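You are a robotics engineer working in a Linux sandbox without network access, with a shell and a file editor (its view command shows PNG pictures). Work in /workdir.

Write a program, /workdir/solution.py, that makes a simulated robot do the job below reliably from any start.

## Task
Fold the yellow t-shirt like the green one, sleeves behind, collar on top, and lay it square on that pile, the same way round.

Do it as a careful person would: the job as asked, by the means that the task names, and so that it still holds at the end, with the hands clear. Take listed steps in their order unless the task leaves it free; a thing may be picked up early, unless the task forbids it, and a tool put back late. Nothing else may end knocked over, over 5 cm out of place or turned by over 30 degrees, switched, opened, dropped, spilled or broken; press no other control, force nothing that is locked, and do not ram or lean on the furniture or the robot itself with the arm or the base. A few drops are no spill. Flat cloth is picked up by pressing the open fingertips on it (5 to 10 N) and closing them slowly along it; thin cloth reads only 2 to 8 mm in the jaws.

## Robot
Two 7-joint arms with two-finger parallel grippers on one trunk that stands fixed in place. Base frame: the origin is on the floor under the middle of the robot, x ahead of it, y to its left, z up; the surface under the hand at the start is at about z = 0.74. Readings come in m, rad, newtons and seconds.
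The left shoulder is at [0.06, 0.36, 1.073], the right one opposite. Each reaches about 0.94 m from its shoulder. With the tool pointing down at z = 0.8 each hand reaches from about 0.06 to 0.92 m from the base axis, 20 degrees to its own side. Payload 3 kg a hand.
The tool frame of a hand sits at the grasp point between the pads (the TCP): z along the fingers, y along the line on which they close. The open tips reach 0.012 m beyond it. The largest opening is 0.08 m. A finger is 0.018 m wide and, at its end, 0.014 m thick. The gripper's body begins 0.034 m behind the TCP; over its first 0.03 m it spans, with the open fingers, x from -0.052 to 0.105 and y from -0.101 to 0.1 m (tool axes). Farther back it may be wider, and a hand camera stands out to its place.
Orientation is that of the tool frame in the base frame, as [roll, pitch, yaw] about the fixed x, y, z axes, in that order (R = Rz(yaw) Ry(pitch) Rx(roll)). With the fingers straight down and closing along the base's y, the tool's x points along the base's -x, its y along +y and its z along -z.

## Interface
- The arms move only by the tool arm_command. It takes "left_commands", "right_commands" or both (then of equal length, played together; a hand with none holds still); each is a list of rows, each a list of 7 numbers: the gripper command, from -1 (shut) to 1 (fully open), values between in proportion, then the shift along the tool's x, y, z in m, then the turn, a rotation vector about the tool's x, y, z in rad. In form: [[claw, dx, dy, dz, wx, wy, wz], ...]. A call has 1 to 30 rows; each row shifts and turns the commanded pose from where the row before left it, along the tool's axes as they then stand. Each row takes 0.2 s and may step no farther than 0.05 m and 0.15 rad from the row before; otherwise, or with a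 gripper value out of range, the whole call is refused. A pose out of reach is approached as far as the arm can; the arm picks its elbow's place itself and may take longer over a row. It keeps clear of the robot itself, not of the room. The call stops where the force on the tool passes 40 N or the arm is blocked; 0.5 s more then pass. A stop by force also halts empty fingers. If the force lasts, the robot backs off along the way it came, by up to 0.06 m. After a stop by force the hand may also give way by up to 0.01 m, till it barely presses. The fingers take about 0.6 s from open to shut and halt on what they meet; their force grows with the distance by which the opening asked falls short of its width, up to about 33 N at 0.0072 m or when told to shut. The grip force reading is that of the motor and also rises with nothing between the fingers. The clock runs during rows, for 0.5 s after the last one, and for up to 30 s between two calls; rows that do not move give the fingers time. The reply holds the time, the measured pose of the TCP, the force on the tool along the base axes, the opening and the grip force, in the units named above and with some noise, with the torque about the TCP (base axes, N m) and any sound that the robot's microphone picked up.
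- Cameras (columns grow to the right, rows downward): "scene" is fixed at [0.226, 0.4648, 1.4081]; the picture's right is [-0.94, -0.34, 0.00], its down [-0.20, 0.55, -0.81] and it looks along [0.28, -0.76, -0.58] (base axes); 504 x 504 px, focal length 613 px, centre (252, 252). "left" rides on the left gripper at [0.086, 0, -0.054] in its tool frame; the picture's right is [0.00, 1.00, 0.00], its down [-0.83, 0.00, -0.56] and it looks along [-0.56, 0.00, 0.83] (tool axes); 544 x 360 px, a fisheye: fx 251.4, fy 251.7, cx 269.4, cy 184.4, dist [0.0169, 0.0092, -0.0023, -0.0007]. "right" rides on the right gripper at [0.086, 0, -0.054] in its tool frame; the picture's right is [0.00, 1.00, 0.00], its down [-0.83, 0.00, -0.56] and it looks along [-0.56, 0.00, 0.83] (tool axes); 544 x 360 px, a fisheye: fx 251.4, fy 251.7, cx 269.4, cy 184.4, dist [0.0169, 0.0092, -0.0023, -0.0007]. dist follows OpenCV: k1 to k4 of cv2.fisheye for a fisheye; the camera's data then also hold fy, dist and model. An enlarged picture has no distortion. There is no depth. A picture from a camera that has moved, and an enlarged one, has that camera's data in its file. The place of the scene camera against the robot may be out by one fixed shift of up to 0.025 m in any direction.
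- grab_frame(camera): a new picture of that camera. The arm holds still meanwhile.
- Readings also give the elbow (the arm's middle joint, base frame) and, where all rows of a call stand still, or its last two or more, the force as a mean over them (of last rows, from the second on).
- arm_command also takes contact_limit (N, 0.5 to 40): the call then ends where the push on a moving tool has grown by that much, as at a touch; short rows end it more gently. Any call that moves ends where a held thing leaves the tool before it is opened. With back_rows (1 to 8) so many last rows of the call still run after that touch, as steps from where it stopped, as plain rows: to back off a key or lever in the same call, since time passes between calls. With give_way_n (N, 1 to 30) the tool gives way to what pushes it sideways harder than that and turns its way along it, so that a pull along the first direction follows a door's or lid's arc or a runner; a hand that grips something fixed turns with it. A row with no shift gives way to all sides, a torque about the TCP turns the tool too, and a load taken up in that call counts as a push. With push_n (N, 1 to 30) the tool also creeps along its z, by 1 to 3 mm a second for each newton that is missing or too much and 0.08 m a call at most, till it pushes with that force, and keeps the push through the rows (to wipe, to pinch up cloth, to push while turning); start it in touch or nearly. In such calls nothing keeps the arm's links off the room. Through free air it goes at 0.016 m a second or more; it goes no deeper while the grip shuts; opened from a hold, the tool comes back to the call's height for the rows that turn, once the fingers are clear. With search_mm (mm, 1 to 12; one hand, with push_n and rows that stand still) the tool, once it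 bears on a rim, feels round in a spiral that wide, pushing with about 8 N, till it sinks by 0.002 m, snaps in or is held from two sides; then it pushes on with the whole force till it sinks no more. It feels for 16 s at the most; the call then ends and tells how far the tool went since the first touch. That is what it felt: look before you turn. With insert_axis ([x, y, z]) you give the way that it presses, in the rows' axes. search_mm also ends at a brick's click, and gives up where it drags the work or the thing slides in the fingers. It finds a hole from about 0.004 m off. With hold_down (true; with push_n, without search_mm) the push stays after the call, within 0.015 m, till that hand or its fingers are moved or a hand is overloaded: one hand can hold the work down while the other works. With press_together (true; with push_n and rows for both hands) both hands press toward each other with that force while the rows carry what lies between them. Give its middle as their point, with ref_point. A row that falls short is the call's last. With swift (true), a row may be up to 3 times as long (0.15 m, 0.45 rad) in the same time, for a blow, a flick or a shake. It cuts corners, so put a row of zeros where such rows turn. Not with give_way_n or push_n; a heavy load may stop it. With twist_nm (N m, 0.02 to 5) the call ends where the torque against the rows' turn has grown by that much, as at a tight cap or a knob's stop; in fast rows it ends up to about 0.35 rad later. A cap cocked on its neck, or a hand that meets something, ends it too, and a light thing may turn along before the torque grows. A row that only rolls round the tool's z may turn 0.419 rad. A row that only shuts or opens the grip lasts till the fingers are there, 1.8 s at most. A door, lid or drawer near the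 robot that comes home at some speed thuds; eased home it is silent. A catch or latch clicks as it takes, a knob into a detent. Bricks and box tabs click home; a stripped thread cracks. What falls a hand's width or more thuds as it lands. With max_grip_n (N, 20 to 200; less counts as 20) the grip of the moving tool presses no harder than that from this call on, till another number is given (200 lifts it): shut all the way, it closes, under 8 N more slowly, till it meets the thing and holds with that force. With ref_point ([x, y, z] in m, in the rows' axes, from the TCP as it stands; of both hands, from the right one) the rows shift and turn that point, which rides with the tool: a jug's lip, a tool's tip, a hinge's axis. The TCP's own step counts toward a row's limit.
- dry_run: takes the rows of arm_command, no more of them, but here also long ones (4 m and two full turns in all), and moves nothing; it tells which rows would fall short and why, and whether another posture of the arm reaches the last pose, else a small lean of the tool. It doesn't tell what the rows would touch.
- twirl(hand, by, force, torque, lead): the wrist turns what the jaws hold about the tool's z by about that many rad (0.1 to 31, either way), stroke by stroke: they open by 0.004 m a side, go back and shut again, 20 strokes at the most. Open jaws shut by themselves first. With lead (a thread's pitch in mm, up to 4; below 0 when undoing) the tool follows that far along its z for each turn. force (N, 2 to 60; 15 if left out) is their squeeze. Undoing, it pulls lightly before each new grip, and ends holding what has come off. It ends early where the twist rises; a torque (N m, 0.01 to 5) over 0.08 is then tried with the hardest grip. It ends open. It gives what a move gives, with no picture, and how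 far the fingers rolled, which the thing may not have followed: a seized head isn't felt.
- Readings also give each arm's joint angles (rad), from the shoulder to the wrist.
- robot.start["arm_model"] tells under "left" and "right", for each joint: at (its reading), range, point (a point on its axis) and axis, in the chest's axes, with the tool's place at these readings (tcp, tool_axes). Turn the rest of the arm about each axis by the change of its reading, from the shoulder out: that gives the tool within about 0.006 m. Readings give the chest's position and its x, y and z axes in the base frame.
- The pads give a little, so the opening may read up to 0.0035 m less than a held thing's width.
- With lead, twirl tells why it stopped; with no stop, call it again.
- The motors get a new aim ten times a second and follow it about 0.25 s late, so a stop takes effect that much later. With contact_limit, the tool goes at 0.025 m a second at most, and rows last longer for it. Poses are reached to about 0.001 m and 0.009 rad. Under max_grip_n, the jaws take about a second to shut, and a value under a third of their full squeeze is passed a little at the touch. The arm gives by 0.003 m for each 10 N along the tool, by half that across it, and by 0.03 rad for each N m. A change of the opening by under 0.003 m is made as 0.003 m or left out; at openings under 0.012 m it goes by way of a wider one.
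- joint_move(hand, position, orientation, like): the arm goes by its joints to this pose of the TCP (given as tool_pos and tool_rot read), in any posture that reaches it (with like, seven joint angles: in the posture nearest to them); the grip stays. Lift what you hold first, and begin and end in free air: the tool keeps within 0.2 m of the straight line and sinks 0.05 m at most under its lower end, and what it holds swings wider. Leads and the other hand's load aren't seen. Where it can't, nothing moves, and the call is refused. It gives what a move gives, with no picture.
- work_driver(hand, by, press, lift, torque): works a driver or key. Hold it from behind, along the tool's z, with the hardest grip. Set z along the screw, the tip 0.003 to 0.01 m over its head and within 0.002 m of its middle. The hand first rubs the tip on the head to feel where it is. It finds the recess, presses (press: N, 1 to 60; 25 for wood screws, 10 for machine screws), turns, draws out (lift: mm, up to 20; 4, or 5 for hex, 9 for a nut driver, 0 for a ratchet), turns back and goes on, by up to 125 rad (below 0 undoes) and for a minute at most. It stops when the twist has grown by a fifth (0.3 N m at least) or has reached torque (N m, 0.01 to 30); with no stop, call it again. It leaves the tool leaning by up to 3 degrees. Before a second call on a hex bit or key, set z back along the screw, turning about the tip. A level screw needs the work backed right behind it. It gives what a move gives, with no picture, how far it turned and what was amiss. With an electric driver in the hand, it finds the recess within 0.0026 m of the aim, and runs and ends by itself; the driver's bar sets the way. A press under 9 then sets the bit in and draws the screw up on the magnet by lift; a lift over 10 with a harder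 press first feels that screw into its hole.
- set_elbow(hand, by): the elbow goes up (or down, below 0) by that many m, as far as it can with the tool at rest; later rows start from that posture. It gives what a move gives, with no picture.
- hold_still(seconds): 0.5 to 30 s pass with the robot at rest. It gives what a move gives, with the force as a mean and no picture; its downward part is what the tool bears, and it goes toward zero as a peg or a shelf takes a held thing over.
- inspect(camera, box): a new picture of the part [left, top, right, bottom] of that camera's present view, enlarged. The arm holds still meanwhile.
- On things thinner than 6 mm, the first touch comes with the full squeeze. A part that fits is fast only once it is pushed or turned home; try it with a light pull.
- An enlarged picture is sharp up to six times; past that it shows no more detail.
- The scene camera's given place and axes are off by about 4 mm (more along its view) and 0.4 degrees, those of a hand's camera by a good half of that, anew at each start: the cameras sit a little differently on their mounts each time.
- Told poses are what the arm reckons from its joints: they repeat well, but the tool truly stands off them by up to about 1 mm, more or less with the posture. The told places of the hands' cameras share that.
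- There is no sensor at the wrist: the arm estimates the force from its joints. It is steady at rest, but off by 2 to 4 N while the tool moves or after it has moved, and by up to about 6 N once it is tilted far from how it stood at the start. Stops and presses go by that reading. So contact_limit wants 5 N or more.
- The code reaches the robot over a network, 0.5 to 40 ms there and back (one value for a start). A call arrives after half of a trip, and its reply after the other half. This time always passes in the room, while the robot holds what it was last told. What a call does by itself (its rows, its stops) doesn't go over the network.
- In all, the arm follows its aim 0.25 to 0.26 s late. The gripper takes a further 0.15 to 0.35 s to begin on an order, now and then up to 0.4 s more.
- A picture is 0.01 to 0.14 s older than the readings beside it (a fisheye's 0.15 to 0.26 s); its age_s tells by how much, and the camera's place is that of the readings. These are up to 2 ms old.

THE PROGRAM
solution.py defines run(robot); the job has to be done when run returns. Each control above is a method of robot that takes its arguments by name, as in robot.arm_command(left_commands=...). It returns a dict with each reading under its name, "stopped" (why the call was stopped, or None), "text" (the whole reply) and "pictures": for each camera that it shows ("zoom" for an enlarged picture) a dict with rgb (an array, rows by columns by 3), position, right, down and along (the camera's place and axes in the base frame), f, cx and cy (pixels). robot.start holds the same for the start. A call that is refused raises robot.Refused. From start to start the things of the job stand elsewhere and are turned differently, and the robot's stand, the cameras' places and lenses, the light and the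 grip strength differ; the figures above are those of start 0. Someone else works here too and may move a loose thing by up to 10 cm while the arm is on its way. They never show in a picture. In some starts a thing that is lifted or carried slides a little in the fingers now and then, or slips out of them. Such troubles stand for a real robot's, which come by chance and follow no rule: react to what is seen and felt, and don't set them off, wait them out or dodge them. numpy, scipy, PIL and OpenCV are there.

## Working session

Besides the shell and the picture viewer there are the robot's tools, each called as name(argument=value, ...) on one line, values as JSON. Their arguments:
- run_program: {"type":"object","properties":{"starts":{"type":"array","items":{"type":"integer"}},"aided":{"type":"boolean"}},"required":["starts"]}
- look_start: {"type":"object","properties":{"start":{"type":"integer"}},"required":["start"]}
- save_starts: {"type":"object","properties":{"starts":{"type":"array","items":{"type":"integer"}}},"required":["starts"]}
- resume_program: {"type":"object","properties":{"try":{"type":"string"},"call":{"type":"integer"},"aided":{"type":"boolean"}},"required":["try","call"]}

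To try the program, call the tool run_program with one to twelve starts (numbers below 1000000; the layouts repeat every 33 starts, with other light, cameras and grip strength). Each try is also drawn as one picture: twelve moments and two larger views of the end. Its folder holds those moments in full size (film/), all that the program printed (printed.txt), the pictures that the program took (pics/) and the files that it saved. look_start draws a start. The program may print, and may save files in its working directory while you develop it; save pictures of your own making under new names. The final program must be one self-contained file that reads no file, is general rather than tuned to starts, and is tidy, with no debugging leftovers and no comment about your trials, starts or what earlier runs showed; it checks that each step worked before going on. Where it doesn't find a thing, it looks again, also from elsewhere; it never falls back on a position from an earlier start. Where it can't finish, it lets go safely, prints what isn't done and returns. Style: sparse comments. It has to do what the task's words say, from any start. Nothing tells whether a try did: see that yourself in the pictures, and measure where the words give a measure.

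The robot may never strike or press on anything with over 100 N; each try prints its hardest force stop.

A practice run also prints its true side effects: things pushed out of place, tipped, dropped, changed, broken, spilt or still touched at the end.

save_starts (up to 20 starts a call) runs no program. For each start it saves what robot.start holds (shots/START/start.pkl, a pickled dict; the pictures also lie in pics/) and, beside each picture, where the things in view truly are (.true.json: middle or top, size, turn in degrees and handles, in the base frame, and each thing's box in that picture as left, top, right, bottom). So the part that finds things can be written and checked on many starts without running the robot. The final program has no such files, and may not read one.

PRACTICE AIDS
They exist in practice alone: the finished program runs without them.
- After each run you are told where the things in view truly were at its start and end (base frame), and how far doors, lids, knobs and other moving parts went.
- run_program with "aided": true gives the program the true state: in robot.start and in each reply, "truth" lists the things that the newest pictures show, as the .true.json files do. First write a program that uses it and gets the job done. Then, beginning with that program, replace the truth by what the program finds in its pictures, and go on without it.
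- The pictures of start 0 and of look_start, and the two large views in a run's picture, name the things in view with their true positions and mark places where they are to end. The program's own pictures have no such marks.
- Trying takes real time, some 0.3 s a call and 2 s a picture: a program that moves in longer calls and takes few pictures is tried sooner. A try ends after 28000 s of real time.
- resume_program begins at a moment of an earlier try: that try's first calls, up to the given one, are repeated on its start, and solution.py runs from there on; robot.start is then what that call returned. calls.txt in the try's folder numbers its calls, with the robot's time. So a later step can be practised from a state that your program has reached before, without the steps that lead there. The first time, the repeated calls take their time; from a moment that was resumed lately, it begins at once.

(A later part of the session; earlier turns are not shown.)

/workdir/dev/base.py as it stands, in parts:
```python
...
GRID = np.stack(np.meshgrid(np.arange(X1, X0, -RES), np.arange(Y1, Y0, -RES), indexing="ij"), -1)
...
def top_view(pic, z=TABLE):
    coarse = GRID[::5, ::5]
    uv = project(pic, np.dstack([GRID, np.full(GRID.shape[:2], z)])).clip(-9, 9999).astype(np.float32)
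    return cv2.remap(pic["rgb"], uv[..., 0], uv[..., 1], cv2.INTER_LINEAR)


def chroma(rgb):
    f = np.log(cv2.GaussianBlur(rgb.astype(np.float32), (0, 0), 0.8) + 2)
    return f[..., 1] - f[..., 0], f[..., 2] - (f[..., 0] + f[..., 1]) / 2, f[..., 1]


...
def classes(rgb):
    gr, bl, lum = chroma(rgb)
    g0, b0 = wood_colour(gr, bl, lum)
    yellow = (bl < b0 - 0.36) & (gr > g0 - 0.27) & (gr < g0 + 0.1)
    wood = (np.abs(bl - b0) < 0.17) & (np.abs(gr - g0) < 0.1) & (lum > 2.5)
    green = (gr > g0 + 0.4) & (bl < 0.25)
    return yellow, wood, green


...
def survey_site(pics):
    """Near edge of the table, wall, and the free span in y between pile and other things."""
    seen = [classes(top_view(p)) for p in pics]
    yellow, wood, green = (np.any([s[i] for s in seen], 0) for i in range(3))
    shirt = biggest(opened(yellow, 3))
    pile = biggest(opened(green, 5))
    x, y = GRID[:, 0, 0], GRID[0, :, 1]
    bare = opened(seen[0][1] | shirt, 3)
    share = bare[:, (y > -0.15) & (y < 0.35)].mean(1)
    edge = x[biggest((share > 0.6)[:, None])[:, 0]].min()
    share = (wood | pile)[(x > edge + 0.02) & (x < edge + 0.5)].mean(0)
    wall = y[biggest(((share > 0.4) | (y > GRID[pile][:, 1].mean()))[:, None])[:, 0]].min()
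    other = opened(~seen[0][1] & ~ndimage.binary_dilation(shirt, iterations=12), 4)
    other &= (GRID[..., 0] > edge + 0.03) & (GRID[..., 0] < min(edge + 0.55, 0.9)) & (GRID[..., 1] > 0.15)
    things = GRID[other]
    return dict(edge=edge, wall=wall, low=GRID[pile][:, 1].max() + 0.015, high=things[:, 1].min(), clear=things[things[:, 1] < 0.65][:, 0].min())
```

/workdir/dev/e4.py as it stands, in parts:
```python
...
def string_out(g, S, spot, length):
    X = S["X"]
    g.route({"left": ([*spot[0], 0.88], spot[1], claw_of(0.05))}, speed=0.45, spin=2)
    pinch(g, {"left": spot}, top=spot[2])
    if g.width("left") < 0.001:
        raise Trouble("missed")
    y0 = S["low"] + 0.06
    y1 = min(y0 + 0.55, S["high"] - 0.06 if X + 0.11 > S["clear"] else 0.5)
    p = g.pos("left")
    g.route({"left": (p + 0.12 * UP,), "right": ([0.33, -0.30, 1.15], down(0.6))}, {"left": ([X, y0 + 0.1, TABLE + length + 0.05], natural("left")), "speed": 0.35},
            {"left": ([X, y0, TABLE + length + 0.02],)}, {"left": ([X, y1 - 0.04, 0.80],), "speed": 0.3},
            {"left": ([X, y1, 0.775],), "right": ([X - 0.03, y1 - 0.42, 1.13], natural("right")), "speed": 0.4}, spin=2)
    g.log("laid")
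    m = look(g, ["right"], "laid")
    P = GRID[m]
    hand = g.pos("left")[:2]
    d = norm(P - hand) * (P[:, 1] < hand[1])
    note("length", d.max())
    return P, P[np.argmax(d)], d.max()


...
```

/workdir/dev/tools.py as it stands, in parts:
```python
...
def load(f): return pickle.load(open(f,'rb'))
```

View /workdir/dev/m1.png

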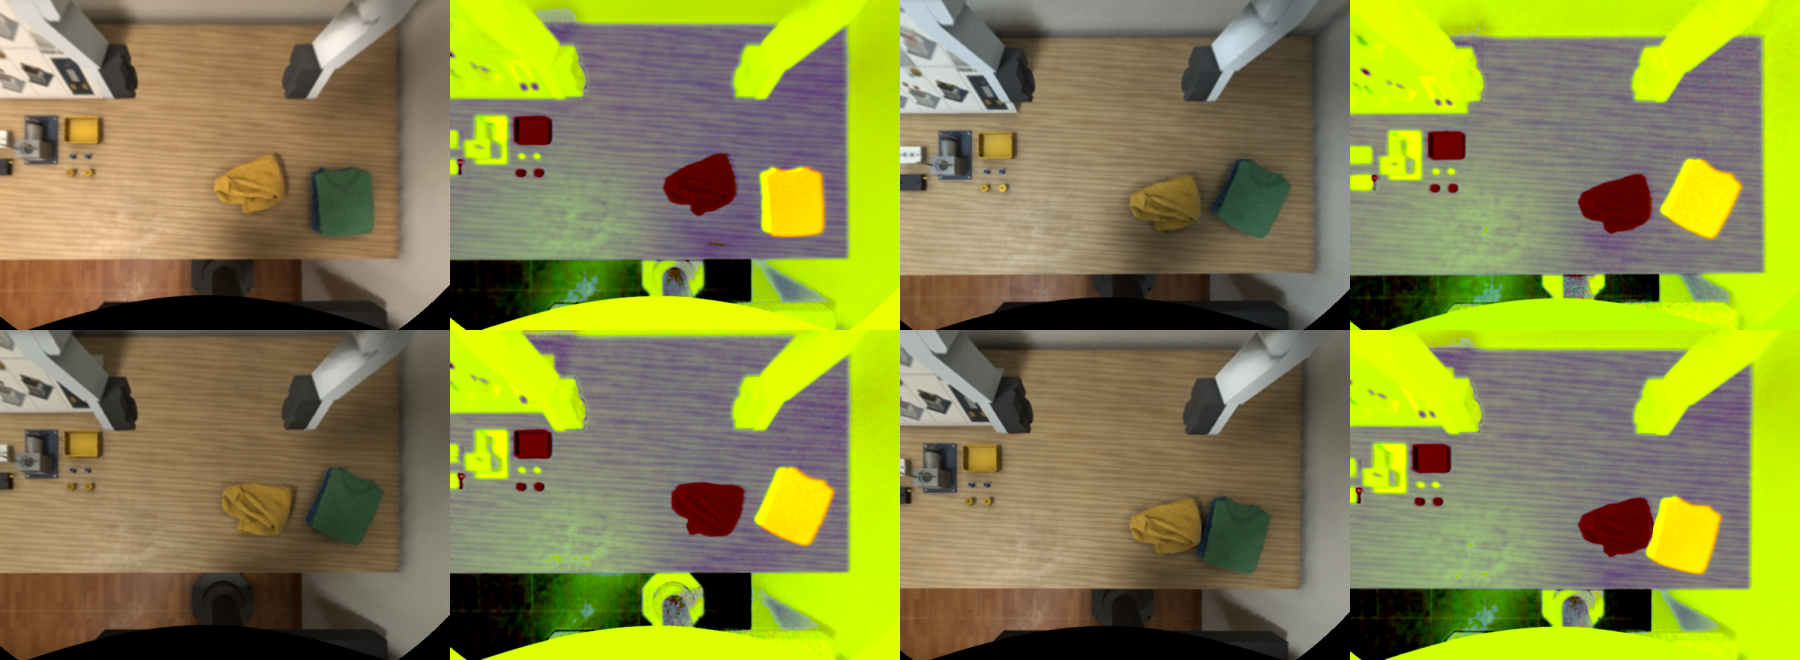

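```bash
cd /workdir; python3 - <<'E'
s=open('dev/base.py').read()
s=s.replace("wood = (np.abs(bl - b0) < 0.17) & (np.abs(gr - g0) < 0.1) & (lum > 2.5)","wood = (np.abs(bl - b0) < 0.25) & (np.abs(gr - g0) < 0.12) & (lum > 2.5)")
s=s.replace('''    share = (wood | pile)[''','''    bl = chroma(top_view(pics[0]))[1]
    wood &= np.abs(bl - np.median(bl[seen[0][1]])) < 0.15
    share = (wood | pile)[''')
s=s.replace("return dict(edge=edge, wall=wall, low=GRID[pile][:, 1].max() + 0.015, high=things[:, 1].min(), clear=things[things[:, 1] < 0.65][:, 0].min())","return {k: round(float(v), 3) for k, v in dict(edge=edge, wall=wall, low=GRID[pile][:, 1].max() + 0.015, high=things[:, 1].min(), clear=things[things[:, 1] < 0.65][:, 0].min()).items()}")
open('dev/base.py','w').write(s)
s=open('dev/e4.py').read()
s=s.replace('{"left": spot}, top','{"left": spot[:2]}, top')
open('dev/e4.py','w').write(s)
E
cat dev/base.py dev/e4.py > solution.py; python3 -c "
from dev.tools import *
for s in [4,6,9,25,28,5,11,16]:
    p=load(f'runs/005_start{s}/v001_heapleft.pkl')
    print(s,survey_site([p]))
"; R=runs/005_start28; python3 dev/fake.py 28 $R/v001* $R/v001* $R/v001* $R/v001* $R/v001* $R/v007* $R/v008* $R/v007* $R/v007* $R/v008* $R/v008*
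```

```text
4 {'edge': 0.334, 'wall': -0.524, 'low': -0.233, 'high': 0.362, 'clear': 0.61}
6 {'edge': 0.326, 'wall': -0.518, 'low': -0.259, 'high': 0.474, 'clear': 0.608}
9 {'edge': 0.284, 'wall': -0.578, 'low': -0.241, 'high': 0.41, 'clear': 0.56}
25 {'edge': 0.33, 'wall': -0.534, 'low': -0.297, 'high': 0.37, 'clear': 0.608}
28 {'edge': 0.39, 'wall': -0.53, 'low': -0.221, 'high': 0.36, 'clear': 0.664}
5 {'edge': 0.282, 'wall': -0.534, 'low': -0.211, 'high': 0.46, 'clear': 0.564}
11 {'edge': 0.326, 'wall': -0.532, 'low': -0.251, 'high': 0.472, 'clear': 0.61}
16 {'edge': 0.334, 'wall': -0.534, 'low': -0.193, 'high': 0.378, 'clear': 0.614}
   dry {'text': 'ok'}
{'edge': 0.39, 'wall': -0.53, 'low': -0.221, 'high': 0.36, 'clear': 0.664, 'X': 0.55}
var 1
pinch near t=5.2/0 | l [0.643 0.038 0.769] F[0.0, 0.0, 0.0] w0.05 | r [ 0.33 -0.3   1.15] F[0.0, 0.0, 0.0] w0.0799 el -0.35
pinch shut t=6.7/0 | l [0.643 0.038 0.769] F[0.0, 0.0, 0.0] w0.004 | r [ 0.33 -0.3   1.15] F[0.0, 0.0, 0.0] w0.0799 el -0.35
     []
laid t=12.6/0 | l [0.55  0.389 0.775] F[0.0, 0.0, 0.0] w0.004 | r [ 0.52  -0.031  1.13 ] F[0.0, 0.0, 0.0] w0.0799 el -0.35
length 0.57207079981415
pinch near t=15.4/0 | l [0.55  0.389 0.775] F[0.0, 0.0, 0.0] w0.004 | r [ 0.654 -0.156  0.76 ] F[0.0, 0.0, 0.0] w0.05 el -0.35
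pinch shut t=16.9/0 | l [0.55  0.389 0.775] F[0.0, 0.0, 0.0] w0.004 | r [ 0.654 -0.156  0.76 ] F[0.0, 0.0, 0.0] w0.004 el -0.35
     []
gap 0.5549857611558427
hung t=19.8/0 | l [0.44  0.349 1.09 ] F[0.0, 0.0, 0.0] w0.004 | r [ 0.44 -0.21  1.09] F[0.0, 0.0, 0.0] w0.004 el -0.35
spread t=22.5/0 | l [0.77  0.349 0.765] F[0.0, 0.0, 0.0] w0.004 | r [ 0.77  -0.21   0.765] F[0.0, 0.0, 0.0] w0.004 el -0.35
free t=25.6/0 | l [0.6  0.24 1.17] F[0.0, 0.0, 0.0] w0.08 | r [ 0.6   -0.101  1.17 ] F[0.0, 0.0, 0.0] w0.08 el -0.35
shoulders [(array([0.66407722, 0.10475965]), array([-0.99227788, -0.12403473])), (array([ 0.70001947, -0.12462378]), array([-0.99805258, -0.06237829])
pinch near t=28.4/0 | l [0.664 0.105 0.76 ] F[0.0, 0.0, 0.0] w0.045 | r [ 0.7   -0.125  0.76 ] F[0.0, 0.0, 0.0] w0.045 el -0.35
pinch shut t=29.9/0 | l [0.664 0.105 0.76 ] F[0.0, 0.0, 0.0] w0.004 | r [ 0.7   -0.125  0.76 ] F[0.0, 0.0, 0.0] w0.004 el -0.35
     []
way -1
hung t=33.2/0 | l [0.88  0.187 1.19 ] F[0.0, 0.0, 0.0] w0.004 | r [ 0.88  -0.048  1.19 ] F[0.0, 0.0, 0.0] w0.004 el -0.35
spread t=36.5/0 | l [0.45  0.187 0.765] F[0.0, 0.0, 0.0] w0.004 | r [ 0.45  -0.048  0.765] F[0.0, 0.0, 0.0] w0.004 el -0.35
free t=39.6/0 | l [0.6  0.24 1.17] F[0.0, 0.0, 0.0] w0.08 | r [ 0.6   -0.101  1.17 ] F[0.0, 0.0, 0.0] w0.08 el -0.35
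done
```

run_program(starts=[4,6,9,25,28,5,11,16,2,3,10,13], aided=true)

```text
start 4: the program ran to its end; ended at 76 s after 67 calls; force stops 1, the hardest at 40 N; side effects: none; picture: runs/006_start4/film.png
truly, at the start (base frame, m): yellow t-shirt middle [0.592, -0.043, 0.77], its own corners (two of the hem, then the upper outer ends) [[0.556, -0.036, 0.741], [0.558, 0.023, 0.742], [0.544, -0.017, 0.763], [0.626, -0.038, 0.741]], the middle of its top edge [0.617, 0.025, 0.743], 21% lying open; folded green t-shirt middle [0.534, -0.328, 0.771], turned -87.0 degrees; folded blue t-shirt middle [0.545, -0.323, 0.75], turned -90.0 degrees
truly, at the end (base frame, m): yellow t-shirt middle [0.506, 0.273, 0.756], its own corners (two of the hem, then the upper outer ends) [[0.573, 0.039, 0.745], [0.473, 0.138, 0.742], [0.469, 0.365, 0.775], [0.406, 0.168, 0.756]], the middle of its top edge [0.442, 0.39, 0.743], 35% lying open; scrap tray middle [0.768, 0.525, 0.751], turned -90.0 degrees; folded green t-shirt middle [0.534, -0.328, 0.771], turned -87.0 degrees
trouble never long

start 6: the program ran to its end; ended at 80 s after 69 calls; force stops 0; side effects: none; picture: runs/006_start6/film.png
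truly, at the start (base frame, m): yellow t-shirt middle [0.543, -0.094, 0.77], its own corners (two of the hem, then the upper outer ends) [[0.508, -0.083, 0.741], [0.516, -0.025, 0.742], [0.498, -0.063, 0.763], [0.577, -0.093, 0.741]], the middle of its top edge [0.575, -0.029, 0.743], 21% lying open; folded green t-shirt middle [0.519, -0.364, 0.771], turned -79.0 degrees; folded blue t-shirt middle [0.53, -0.352, 0.75], turned -82.0 degrees; scrap tray middle [0.768, 0.525, 0.751], turned -90.0 degrees
truly, at the end (base frame, m): yellow t-shirt middle [0.485, 0.111, 0.747], its own corners (two of the hem, then the upper outer ends) [[0.676, -0.04, 0.747], [0.676, 0.26, 0.742], [0.462, 0.301, 0.766], [0.495, 0.001, 0.749]], the middle of its top edge [0.471, 0.119, 0.746], 67% lying open
done

start 9: the program ran to its end; ended at 91 s after 67 calls; force stops 0; side effects: none; picture: runs/006_start9/film.png
truly, at the start (base frame, m): yellow t-shirt middle [0.53, -0.094, 0.77], its own corners (two of the hem, then the upper outer ends) [[0.495, -0.084, 0.741], [0.502, -0.025, 0.742], [0.485, -0.063, 0.763], [0.565, -0.092, 0.741]], the middle of its top edge [0.561, -0.029, 0.743], 21% lying open; folded green t-shirt middle [0.543, -0.357, 0.771], turned -117.0 degrees; folded blue t-shirt middle [0.552, -0.353, 0.75], turned -119.0 degrees
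truly, at the end (base frame, m): yellow t-shirt middle [0.502, 0.143, 0.749], its own corners (two of the hem, then the upper outer ends) [[0.456, 0.168, 0.757], [0.445, 0.364, 0.765], [0.457, 0.044, 0.748], [0.455, -0.052, 0.741]], the middle of its top edge [0.585, -0.016, 0.749], 48% lying open; scrap tray middle [0.718, 0.475, 0.751], turned -90.0 degrees; folded green t-shirt middle [0.543, -0.357, 0.771], turned -117.0 degrees; pump head middle [0.598, 0.755, 0.749], turned -90.0 degrees
trouble never long

start 25: the program ran to its end; ended at 100 s after 84 calls; force stops 0; side effects: none; picture: runs/006_start25/film.png
truly, at the start (base frame, m): yellow t-shirt middle [0.604, -0.041, 0.77], its own corners (two of the hem, then the upper outer ends) [[0.567, -0.044, 0.741], [0.553, 0.013, 0.742], [0.55, -0.029, 0.763], [0.635, -0.027, 0.741]], the middle of its top edge [0.609, 0.031, 0.743], 21% lying open; folded green t-shirt middle [0.519, -0.384, 0.771], turned -96.0 degrees; folded blue t-shirt middle [0.529, -0.387, 0.75], turned -99.0 degrees; scrap tray middle [0.768, 0.525, 0.751], turned -90.0 degrees
truly, at the end (base frame, m): yellow t-shirt middle [0.545, 0.086, 0.746], its own corners (two of the hem, then the upper outer ends) [[0.771, 0.23, 0.749], [0.762, -0.033, 0.756], [0.454, -0.073, 0.75], [0.472, 0.29, 0.741]], the middle of its top edge [0.349, 0.094, 0.742], 88% lying open
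done

start 28: the program ran to its end; ended at 112 s after 82 calls; force stops 0; side effects: none; picture: runs/006_start28/film.png
truly, at the start (base frame, m): yellow t-shirt middle [0.607, -0.063, 0.77], its own corners (two of the hem, then the upper outer ends) [[0.578, -0.04, 0.742], [0.607, 0.011, 0.742], [0.576, -0.017, 0.763], [0.639, -0.074, 0.741]], the middle of its top edge [0.66, -0.014, 0.743], 21% lying open; folded green t-shirt middle [0.613, -0.334, 0.771], turned -114.0 degrees; folded blue t-shirt middle [0.622, -0.33, 0.75], turned -116.0 degrees
truly, at the end (base frame, m): yellow t-shirt middle [0.712, 0.133, 0.749], its own corners (two of the hem, then the upper outer ends) [[0.778, 0.393, 0.786], [0.586, 0.213, 0.742], [0.769, -0.092, 0.749], [0.534, 0.175, 0.75]], the middle of its top edge [0.7, -0.03, 0.742], 48% lying open; folded green t-shirt middle [0.613, -0.334, 0.771], turned -114.0 degrees; folded blue t-shirt middle [0.622, -0.33, 0.75], turned -116.0 degrees
trouble stopped in row 5 (left hand): the arm was blocked (arm near the other arm); the commanded pose is now the measured one

start 5: the program ran to its end; ended at 80 s after 69 calls; force stops 0; side effects: none; picture: runs/006_start5/film.png
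truly, at the start (base frame, m): yellow t-shirt middle [0.526, -0.092, 0.77], its own corners (two of the hem, then the upper outer ends) [[0.489, -0.089, 0.741], [0.484, -0.031, 0.742], [0.475, -0.071, 0.763], [0.559, -0.083, 0.741]], the middle of its top edge [0.543, -0.022, 0.743], 21% lying open; folded green t-shirt middle [0.575, -0.316, 0.771], turned -74.0 degrees; folded blue t-shirt middle [0.585, -0.305, 0.75], turned -76.0 degrees
truly, at the end (base frame, m): yellow t-shirt middle [0.54, 0.139, 0.746], its own corners (two of the hem, then the upper outer ends) [[0.763, -0.001, 0.752], [0.748, 0.281, 0.747], [0.434, 0.271, 0.741], [0.439, -0.066, 0.75]], the middle of its top edge [0.345, 0.141, 0.742], 88% lying open
done

start 11: the program ran to its end; ended at 10 s after 12 calls; force stops 0; side effects: small tee is still touched; picture: runs/006_start11/film.png
truly, at the start (base frame, m): yellow t-shirt middle [0.589, -0.033, 0.77], its own corners (two of the hem, then the upper outer ends) [[0.553, -0.025, 0.741], [0.555, 0.033, 0.742], [0.541, -0.006, 0.763], [0.623, -0.028, 0.741]], the middle of its top edge [0.615, 0.035, 0.743], 21% lying open; folded green t-shirt middle [0.544, -0.348, 0.771], turned -79.0 degrees; folded blue t-shirt middle [0.555, -0.336, 0.75], turned -82.0 degrees
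truly, at the end (base frame, m): yellow t-shirt middle [0.589, -0.033, 0.769], its own corners (two of the hem, then the upper outer ends) [[0.553, -0.025, 0.741], [0.555, 0.033, 0.742], [0.541, -0.006, 0.763], [0.623, -0.028, 0.741]], the middle of its top edge [0.615, 0.035, 0.742], 21% lying open; folded blue t-shirt middle [0.555, -0.336, 0.75], turned -82.0 degrees; folded green t-shirt middle [0.544, -0.348, 0.771], turned -79.0 degrees
trouble missed

start 16: the program ran to its end; ended at 89 s after 84 calls; force stops 0; side effects: none; picture: runs/006_start16/film.png
truly, at the start (base frame, m): yellow t-shirt middle [0.552, -0.093, 0.77], its own corners (two of the hem, then the upper outer ends) [[0.517, -0.082, 0.741], [0.525, -0.024, 0.742], [0.507, -0.061, 0.763], [0.586, -0.092, 0.741]], the middle of its top edge [0.584, -0.029, 0.743], 21% lying open; folded green t-shirt middle [0.522, -0.296, 0.771], turned -105.0 degrees; folded blue t-shirt middle [0.531, -0.295, 0.75], turned -108.0 degrees
truly, at the end (base frame, m): yellow t-shirt middle [0.618, 0.161, 0.745], its own corners (two of the hem, then the upper outer ends) [[0.384, 0.019, 0.744], [0.409, 0.325, 0.742], [0.673, 0.334, 0.759], [0.683, -0.041, 0.741]], the middle of its top edge [0.807, 0.139, 0.743], 88% lying open
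done

start 2: the program ran to its end; ended at 82 s after 69 calls; force stops 0; side effects: none; picture: runs/006_start2/film.png
truly, at the start (base frame, m): yellow t-shirt middle [0.502, -0.221, 0.77], its own corners (two of the hem, then the upper outer ends) [[0.47, -0.203, 0.741], [0.49, -0.148, 0.742], [0.465, -0.181, 0.763], [0.535, -0.227, 0.741]], the middle of its top edge [0.547, -0.165, 0.743], 21% lying open; folded green t-shirt middle [0.493, -0.422, 0.771], turned -106.0 degrees; folded blue t-shirt middle [0.503, -0.422, 0.75], turned -109.0 degrees
truly, at the end (base frame, m): yellow t-shirt middle [0.537, 0.024, 0.744], its own corners (two of the hem, then the upper outer ends) [[0.755, -0.135, 0.742], [0.765, 0.172, 0.751], [0.446, 0.261, 0.744], [0.428, -0.124, 0.741]], the middle of its top edge [0.349, 0.025, 0.742], 92% lying open
done

start 3: the program ran to its end; ended at 77 s after 69 calls; force stops 0; side effects: none; picture: runs/006_start3/film.png
truly, at the start (base frame, m): yellow t-shirt middle [0.455, -0.058, 0.77], its own corners (two of the hem, then the upper outer ends) [[0.425, -0.037, 0.741], [0.451, 0.016, 0.742], [0.422, -0.014, 0.763], [0.488, -0.067, 0.741]], the middle of its top edge [0.506, -0.006, 0.743], 21% lying open; folded green t-shirt middle [0.517, -0.325, 0.771], turned -71.0 degrees; folded blue t-shirt middle [0.526, -0.315, 0.75], turned -73.0 degrees
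truly, at the end (base frame, m): yellow t-shirt middle [0.527, 0.14, 0.745], its own corners (two of the hem, then the upper outer ends) [[0.735, -0.015, 0.748], [0.758, 0.284, 0.742], [0.479, 0.306, 0.769], [0.431, 0.003, 0.745]], the middle of its top edge [0.329, 0.141, 0.742], 86% lying open
done

start 10: the program ran to its end; ended at 62 s after 51 calls; force stops 0; side effects: none; picture: runs/006_start10/film.png
truly, at the start (base frame, m): yellow t-shirt middle [0.477, -0.075, 0.77], its own corners (two of the hem, then the upper outer ends) [[0.441, -0.075, 0.741], [0.431, -0.018, 0.742], [0.425, -0.059, 0.763], [0.51, -0.064, 0.741]], the middle of its top edge [0.489, -0.004, 0.743], 21% lying open; folded green t-shirt middle [0.52, -0.327, 0.771], turned -104.0 degrees; folded blue t-shirt middle [0.53, -0.328, 0.75], turned -107.0 degrees
truly, at the end (base frame, m): yellow t-shirt middle [0.688, 0.116, 0.755], its own corners (two of the hem, then the upper outer ends) [[0.716, 0.341, 0.782], [0.722, 0.141, 0.742], [0.72, -0.102, 0.754], [0.682, 0.051, 0.741]], the middle of its top edge [0.712, -0.039, 0.742], 26% lying open
trouble the arms would meet

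start 13: the program ran to its end; ended at 54 s after 51 calls; force stops 0; side effects: none; picture: runs/006_start13/film.png
truly, at the start (base frame, m): yellow t-shirt middle [0.497, -0.17, 0.77], its own corners (two of the hem, then the upper outer ends) [[0.47, -0.145, 0.741], [0.502, -0.096, 0.742], [0.47, -0.123, 0.763], [0.529, -0.183, 0.741]], the middle of its top edge [0.553, -0.125, 0.743], 21% lying open; folded green t-shirt middle [0.481, -0.387, 0.771], turned -76.0 degrees; folded blue t-shirt middle [0.491, -0.375, 0.75], turned -78.0 degrees
truly, at the end (base frame, m): yellow t-shirt middle [0.679, 0.073, 0.754], its own corners (two of the hem, then the upper outer ends) [[0.738, 0.311, 0.791], [0.719, 0.059, 0.742], [0.713, -0.143, 0.762], [0.599, 0.038, 0.743]], the middle of its top edge [0.658, -0.075, 0.742], 31% lying open
trouble the arms would meet
```

```bash
cd /workdir; for d in runs/006*; do echo == $d; grep -v truth $d/log.txt | grep -E "edge|var|length|gap|way|dry|miss|trouble" | cut -c1-260 | tr '\n' ';'; echo; done; grep -v truth runs/006_start4/log.txt | cut -c1-200
```

```text
== runs/006_start10
   dry {'stopped': None, 'text': 'every row is in reach', 'every row is in reach': ''};{'edge': 0.232, 'wall': -0.524, 'low': -0.209, 'high': 0.46, 'clear': 0.512, 'X': 0.48};var 1;length 0.40370543716923163;length 0.4344292002156401;gap 0.4174526320434452;   dry {'stopped': None, 'text': 'left hand would fall short: row 5 (row 5: the arm would meet the other arm; short by 0.068 m and 0.227 rad; another posture of the arm reaches the last pose)\nright hand would fall short: row 5 (row 5: the arm would meet the o;
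== runs/006_start11
   dry {'stopped': None, 'text': 'every row is in reach', 'every row is in reach': ''};{'edge': 0.328, 'wall': -0.522, 'low': -0.231, 'high': 0.464, 'clear': 0.608, 'X': 0.488};var 0;
== runs/006_start13
   dry {'stopped': None, 'text': 'every row is in reach', 'every row is in reach': ''};{'edge': 0.29, 'wall': -0.572, 'low': -0.269, 'high': 0.414, 'clear': 0.568, 'X': 0.48};var 1;length 0.4195435853400701;length 0.4305288375939534;gap 0.41274415804466574;   dry {'stopped': None, 'text': 'left hand would fall short: row 4 (row 4: the arm would meet the other arm; short by 0.051 m and 0.209 rad; another posture of the arm reaches the last pose)\nright hand would fall short: row 4 (row 4: the arm would meet the o;
== runs/006_start16
   dry {'stopped': None, 'text': 'every row is in reach', 'every row is in reach': ''};{'edge': 0.336, 'wall': -0.53, 'low': -0.169, 'high': 0.46, 'clear': 0.616, 'X': 0.496};var 1;length 0.41132685300135774;length 0.4231172414355158;length 0.43601982753081386;gap 0.41840728961145024;way 1;
== runs/006_start2
   dry {'stopped': None, 'text': 'every row is in reach', 'every row is in reach': ''};{'edge': 0.286, 'wall': -0.63, 'low': -0.303, 'high': 0.362, 'clear': 0.564, 'X': 0.48};var 0;length 0.3441249191790686;length 0.45495367896083716;gap 0.43861712232880284;way -1;
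== runs/006_start25
   dry {'stopped': None, 'text': 'every row is in reach', 'every row is in reach': ''};{'edge': 0.328, 'wall': -0.53, 'low': -0.277, 'high': 0.452, 'clear': 0.606, 'X': 0.488};var 0;length 0.26763185535358147;length 0.39105068725166636;length 0.4407034830813126;gap 0.422204239675539;way -1;
== runs/006_start28
   dry {'stopped': None, 'text': 'every row is in reach', 'every row is in reach': ''};{'edge': 0.388, 'wall': -0.532, 'low': -0.203, 'high': 0.462, 'clear': 0.668, 'X': 0.548};var 1;length 0.4092006842614031;length 0.41686928406875984;length 0.368533919741454;length 0.43138109601604074;gap 0.41544746960355894;   dry {'stopped': None, 'text': 'left hand would fall short: row 5 (row 5: joint 1 at its end (1 is at the shoulder); short by 0.013 m and 0.052 rad; another posture of the arm reaches the last pose)', 'left hand would fall short': 'row 5 (row 5: joint 1 at i;   !! miss 0.135 ['left hand out of reach, approached as far as the arm can: row 5 (row 5: joint 1 at its end (1 is at the shoulder); short by 0.01 m and 0.035 rad)', 'stops so far: 1', 'stopped in row 5 (left hand): the arm was blocked (arm near the other arm;trouble t=111.6/1535 | l [0.712 0.144 0.974] F[1.5, 3.6, -2.1] w0.0448 | r [0.614 0.016 0.974] F[4.5, -4.0, -2.5] w0.0448 el -0.24;
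== runs/006_start3
   dry {'stopped': None, 'text': 'every row is in reach', 'every row is in reach': ''};{'edge': 0.228, 'wall': -0.532, 'low': -0.193, 'high': 0.466, 'clear': 0.512, 'X': 0.48};var 0;length 0.2178818487162257;length 0.45185672507997576;gap 0.43258310184287135;way -1;
== runs/006_start4
   dry {'stopped': None, 'text': 'every row is in reach', 'every row is in reach': ''};{'edge': 0.338, 'wall': -0.526, 'low': -0.221, 'high': 0.462, 'clear': 0.614, 'X': 0.498};var 1;length 0.4120394277250667;length 0.40214973579501506;length 0.361771212232262;length 0.36284721302498707;
== runs/006_start5
   dry {'stopped': None, 'text': 'every row is in reach', 'every row is in reach': ''};{'edge': 0.288, 'wall': -0.534, 'low': -0.189, 'high': 0.458, 'clear': 0.568, 'X': 0.48};var 0;length 0.21813436226326263;length 0.4636680062285952;gap 0.44647252995005193;way -1;
== runs/006_start6
   dry {'stopped': None, 'text': 'every row is in reach', 'every row is in reach': ''};{'edge': 0.336, 'wall': -0.52, 'low': -0.241, 'high': 0.476, 'clear': 0.62, 'X': 0.496};var 0;length 0.2145455662557494;length 0.4313982498805491;gap 0.4129441850904308;way -1;
== runs/006_start9
   dry {'stopped': None, 'text': 'every row is in reach', 'every row is in reach': ''};{'edge': 0.288, 'wall': -0.58, 'low': -0.223, 'high': 0.408, 'clear': 0.562, 'X': 0.48};var 0;length 0.22374943575347886;length 0.41024482933975004;length 0.4035086120518378;length 0.39957302211235507;
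   dry {'stopped': None, 'text': 'every row is in reach', 'every row is in reach': ''}
{'edge': 0.338, 'wall': -0.526, 'low': -0.221, 'high': 0.462, 'clear': 0.614, 'X': 0.498}
var 1
pinch near t=8.0/23 | l [0.578 0.066 0.769] F[-0.1, 1.3, -0.3] w0.0499 | r [ 0.329 -0.299  1.151] F[0.4, 0.3, 0.4] w0.0799 el -0.42
pinch shut t=11.5/87 | l [0.578 0.065 0.758] F[-1.2, 0.3, 4.1] w0.0089 | r [ 0.329 -0.299  1.151] F[0.5, 0.0, 0.0] w0.0799 el -0.42
     []
laid t=18.2/298 | l [0.498 0.389 0.773] F[-3.0, 1.1, -0.9] w0.0086 | r [ 0.467 -0.032  1.13 ] F[-0.7, 0.3, -0.7] w0.0799 el -0.33
length 0.4120394277250667
pinch near t=25.9/373 | l [ 0.557 -0.002  0.76 ] F[-1.8, 1.1, -0.4] w0.0497 | r [ 0.33 -0.3   1.15] F[-0.9, -0.7, 0.5] w0.0799 el -0.42
pinch shut t=29.4/421 | l [ 0.557 -0.003  0.754] F[-2.6, 0.6, 5.9] w0.0034 | r [ 0.33 -0.3   1.15] F[-0.9, -0.6, 0.3] w0.0799 el -0.42
     []
laid t=36.3/568 | l [0.498 0.388 0.773] F[-1.3, -0.4, -1.4] w0.0034 | r [ 0.469 -0.03   1.131] F[-1.6, -1.1, -0.1] w0.0799 el -0.33
length 0.40214973579501506
pinch near t=44.7/661 | l [0.588 0.016 0.762] F[-2.1, 0.5, 1.2] w0.0504 | r [ 0.331 -0.3    1.149] F[0.3, 0.2, 0.6] w0.0799 el -0.42
pinch shut t=47.6/722 | l [0.588 0.015 0.755] F[-3.2, 0.8, 7.6] w0.0072 | r [ 0.331 -0.3    1.149] F[0.1, -0.1, 0.3] w0.0799 el -0.42
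     []
laid t=54.7/890 | l [0.498 0.388 0.773] F[-0.4, 0.7, 0.0] w0.007 | r [ 0.468 -0.031  1.129] F[-1.6, -1.4, 0.9] w0.0799 el -0.33
length 0.361771212232262
pinch near t=63.5/991 | l [0.577 0.051 0.76 ] F[-1.4, 0.0, -1.2] w0.0499 | r [ 0.329 -0.3    1.15 ] F[0.0, 0.3, -0.8] w0.0799 el -0.42
pinch shut t=65.2/1011 | l [0.578 0.051 0.752] F[-1.7, 1.2, 0.4] w0.0326 | r [ 0.329 -0.3    1.15 ] F[-0.1, 0.4, 0.2] w0.0799 el -0.42
     ['stops so far: 1, the hardest at 40 N', 'stopped in row 3 (left hand): the force on the tool passed its limit at 40 N (the readings are from after the stop); the commanded pose is now the measur
laid t=71.9/1045 | l [0.497 0.389 0.774] F[-1.4, 0.6, -0.9] w0.0 | r [ 0.468 -0.03   1.13 ] F[-1.3, -1.2, 0.5] w0.0799 el -0.33
length 0.36284721302498707
```

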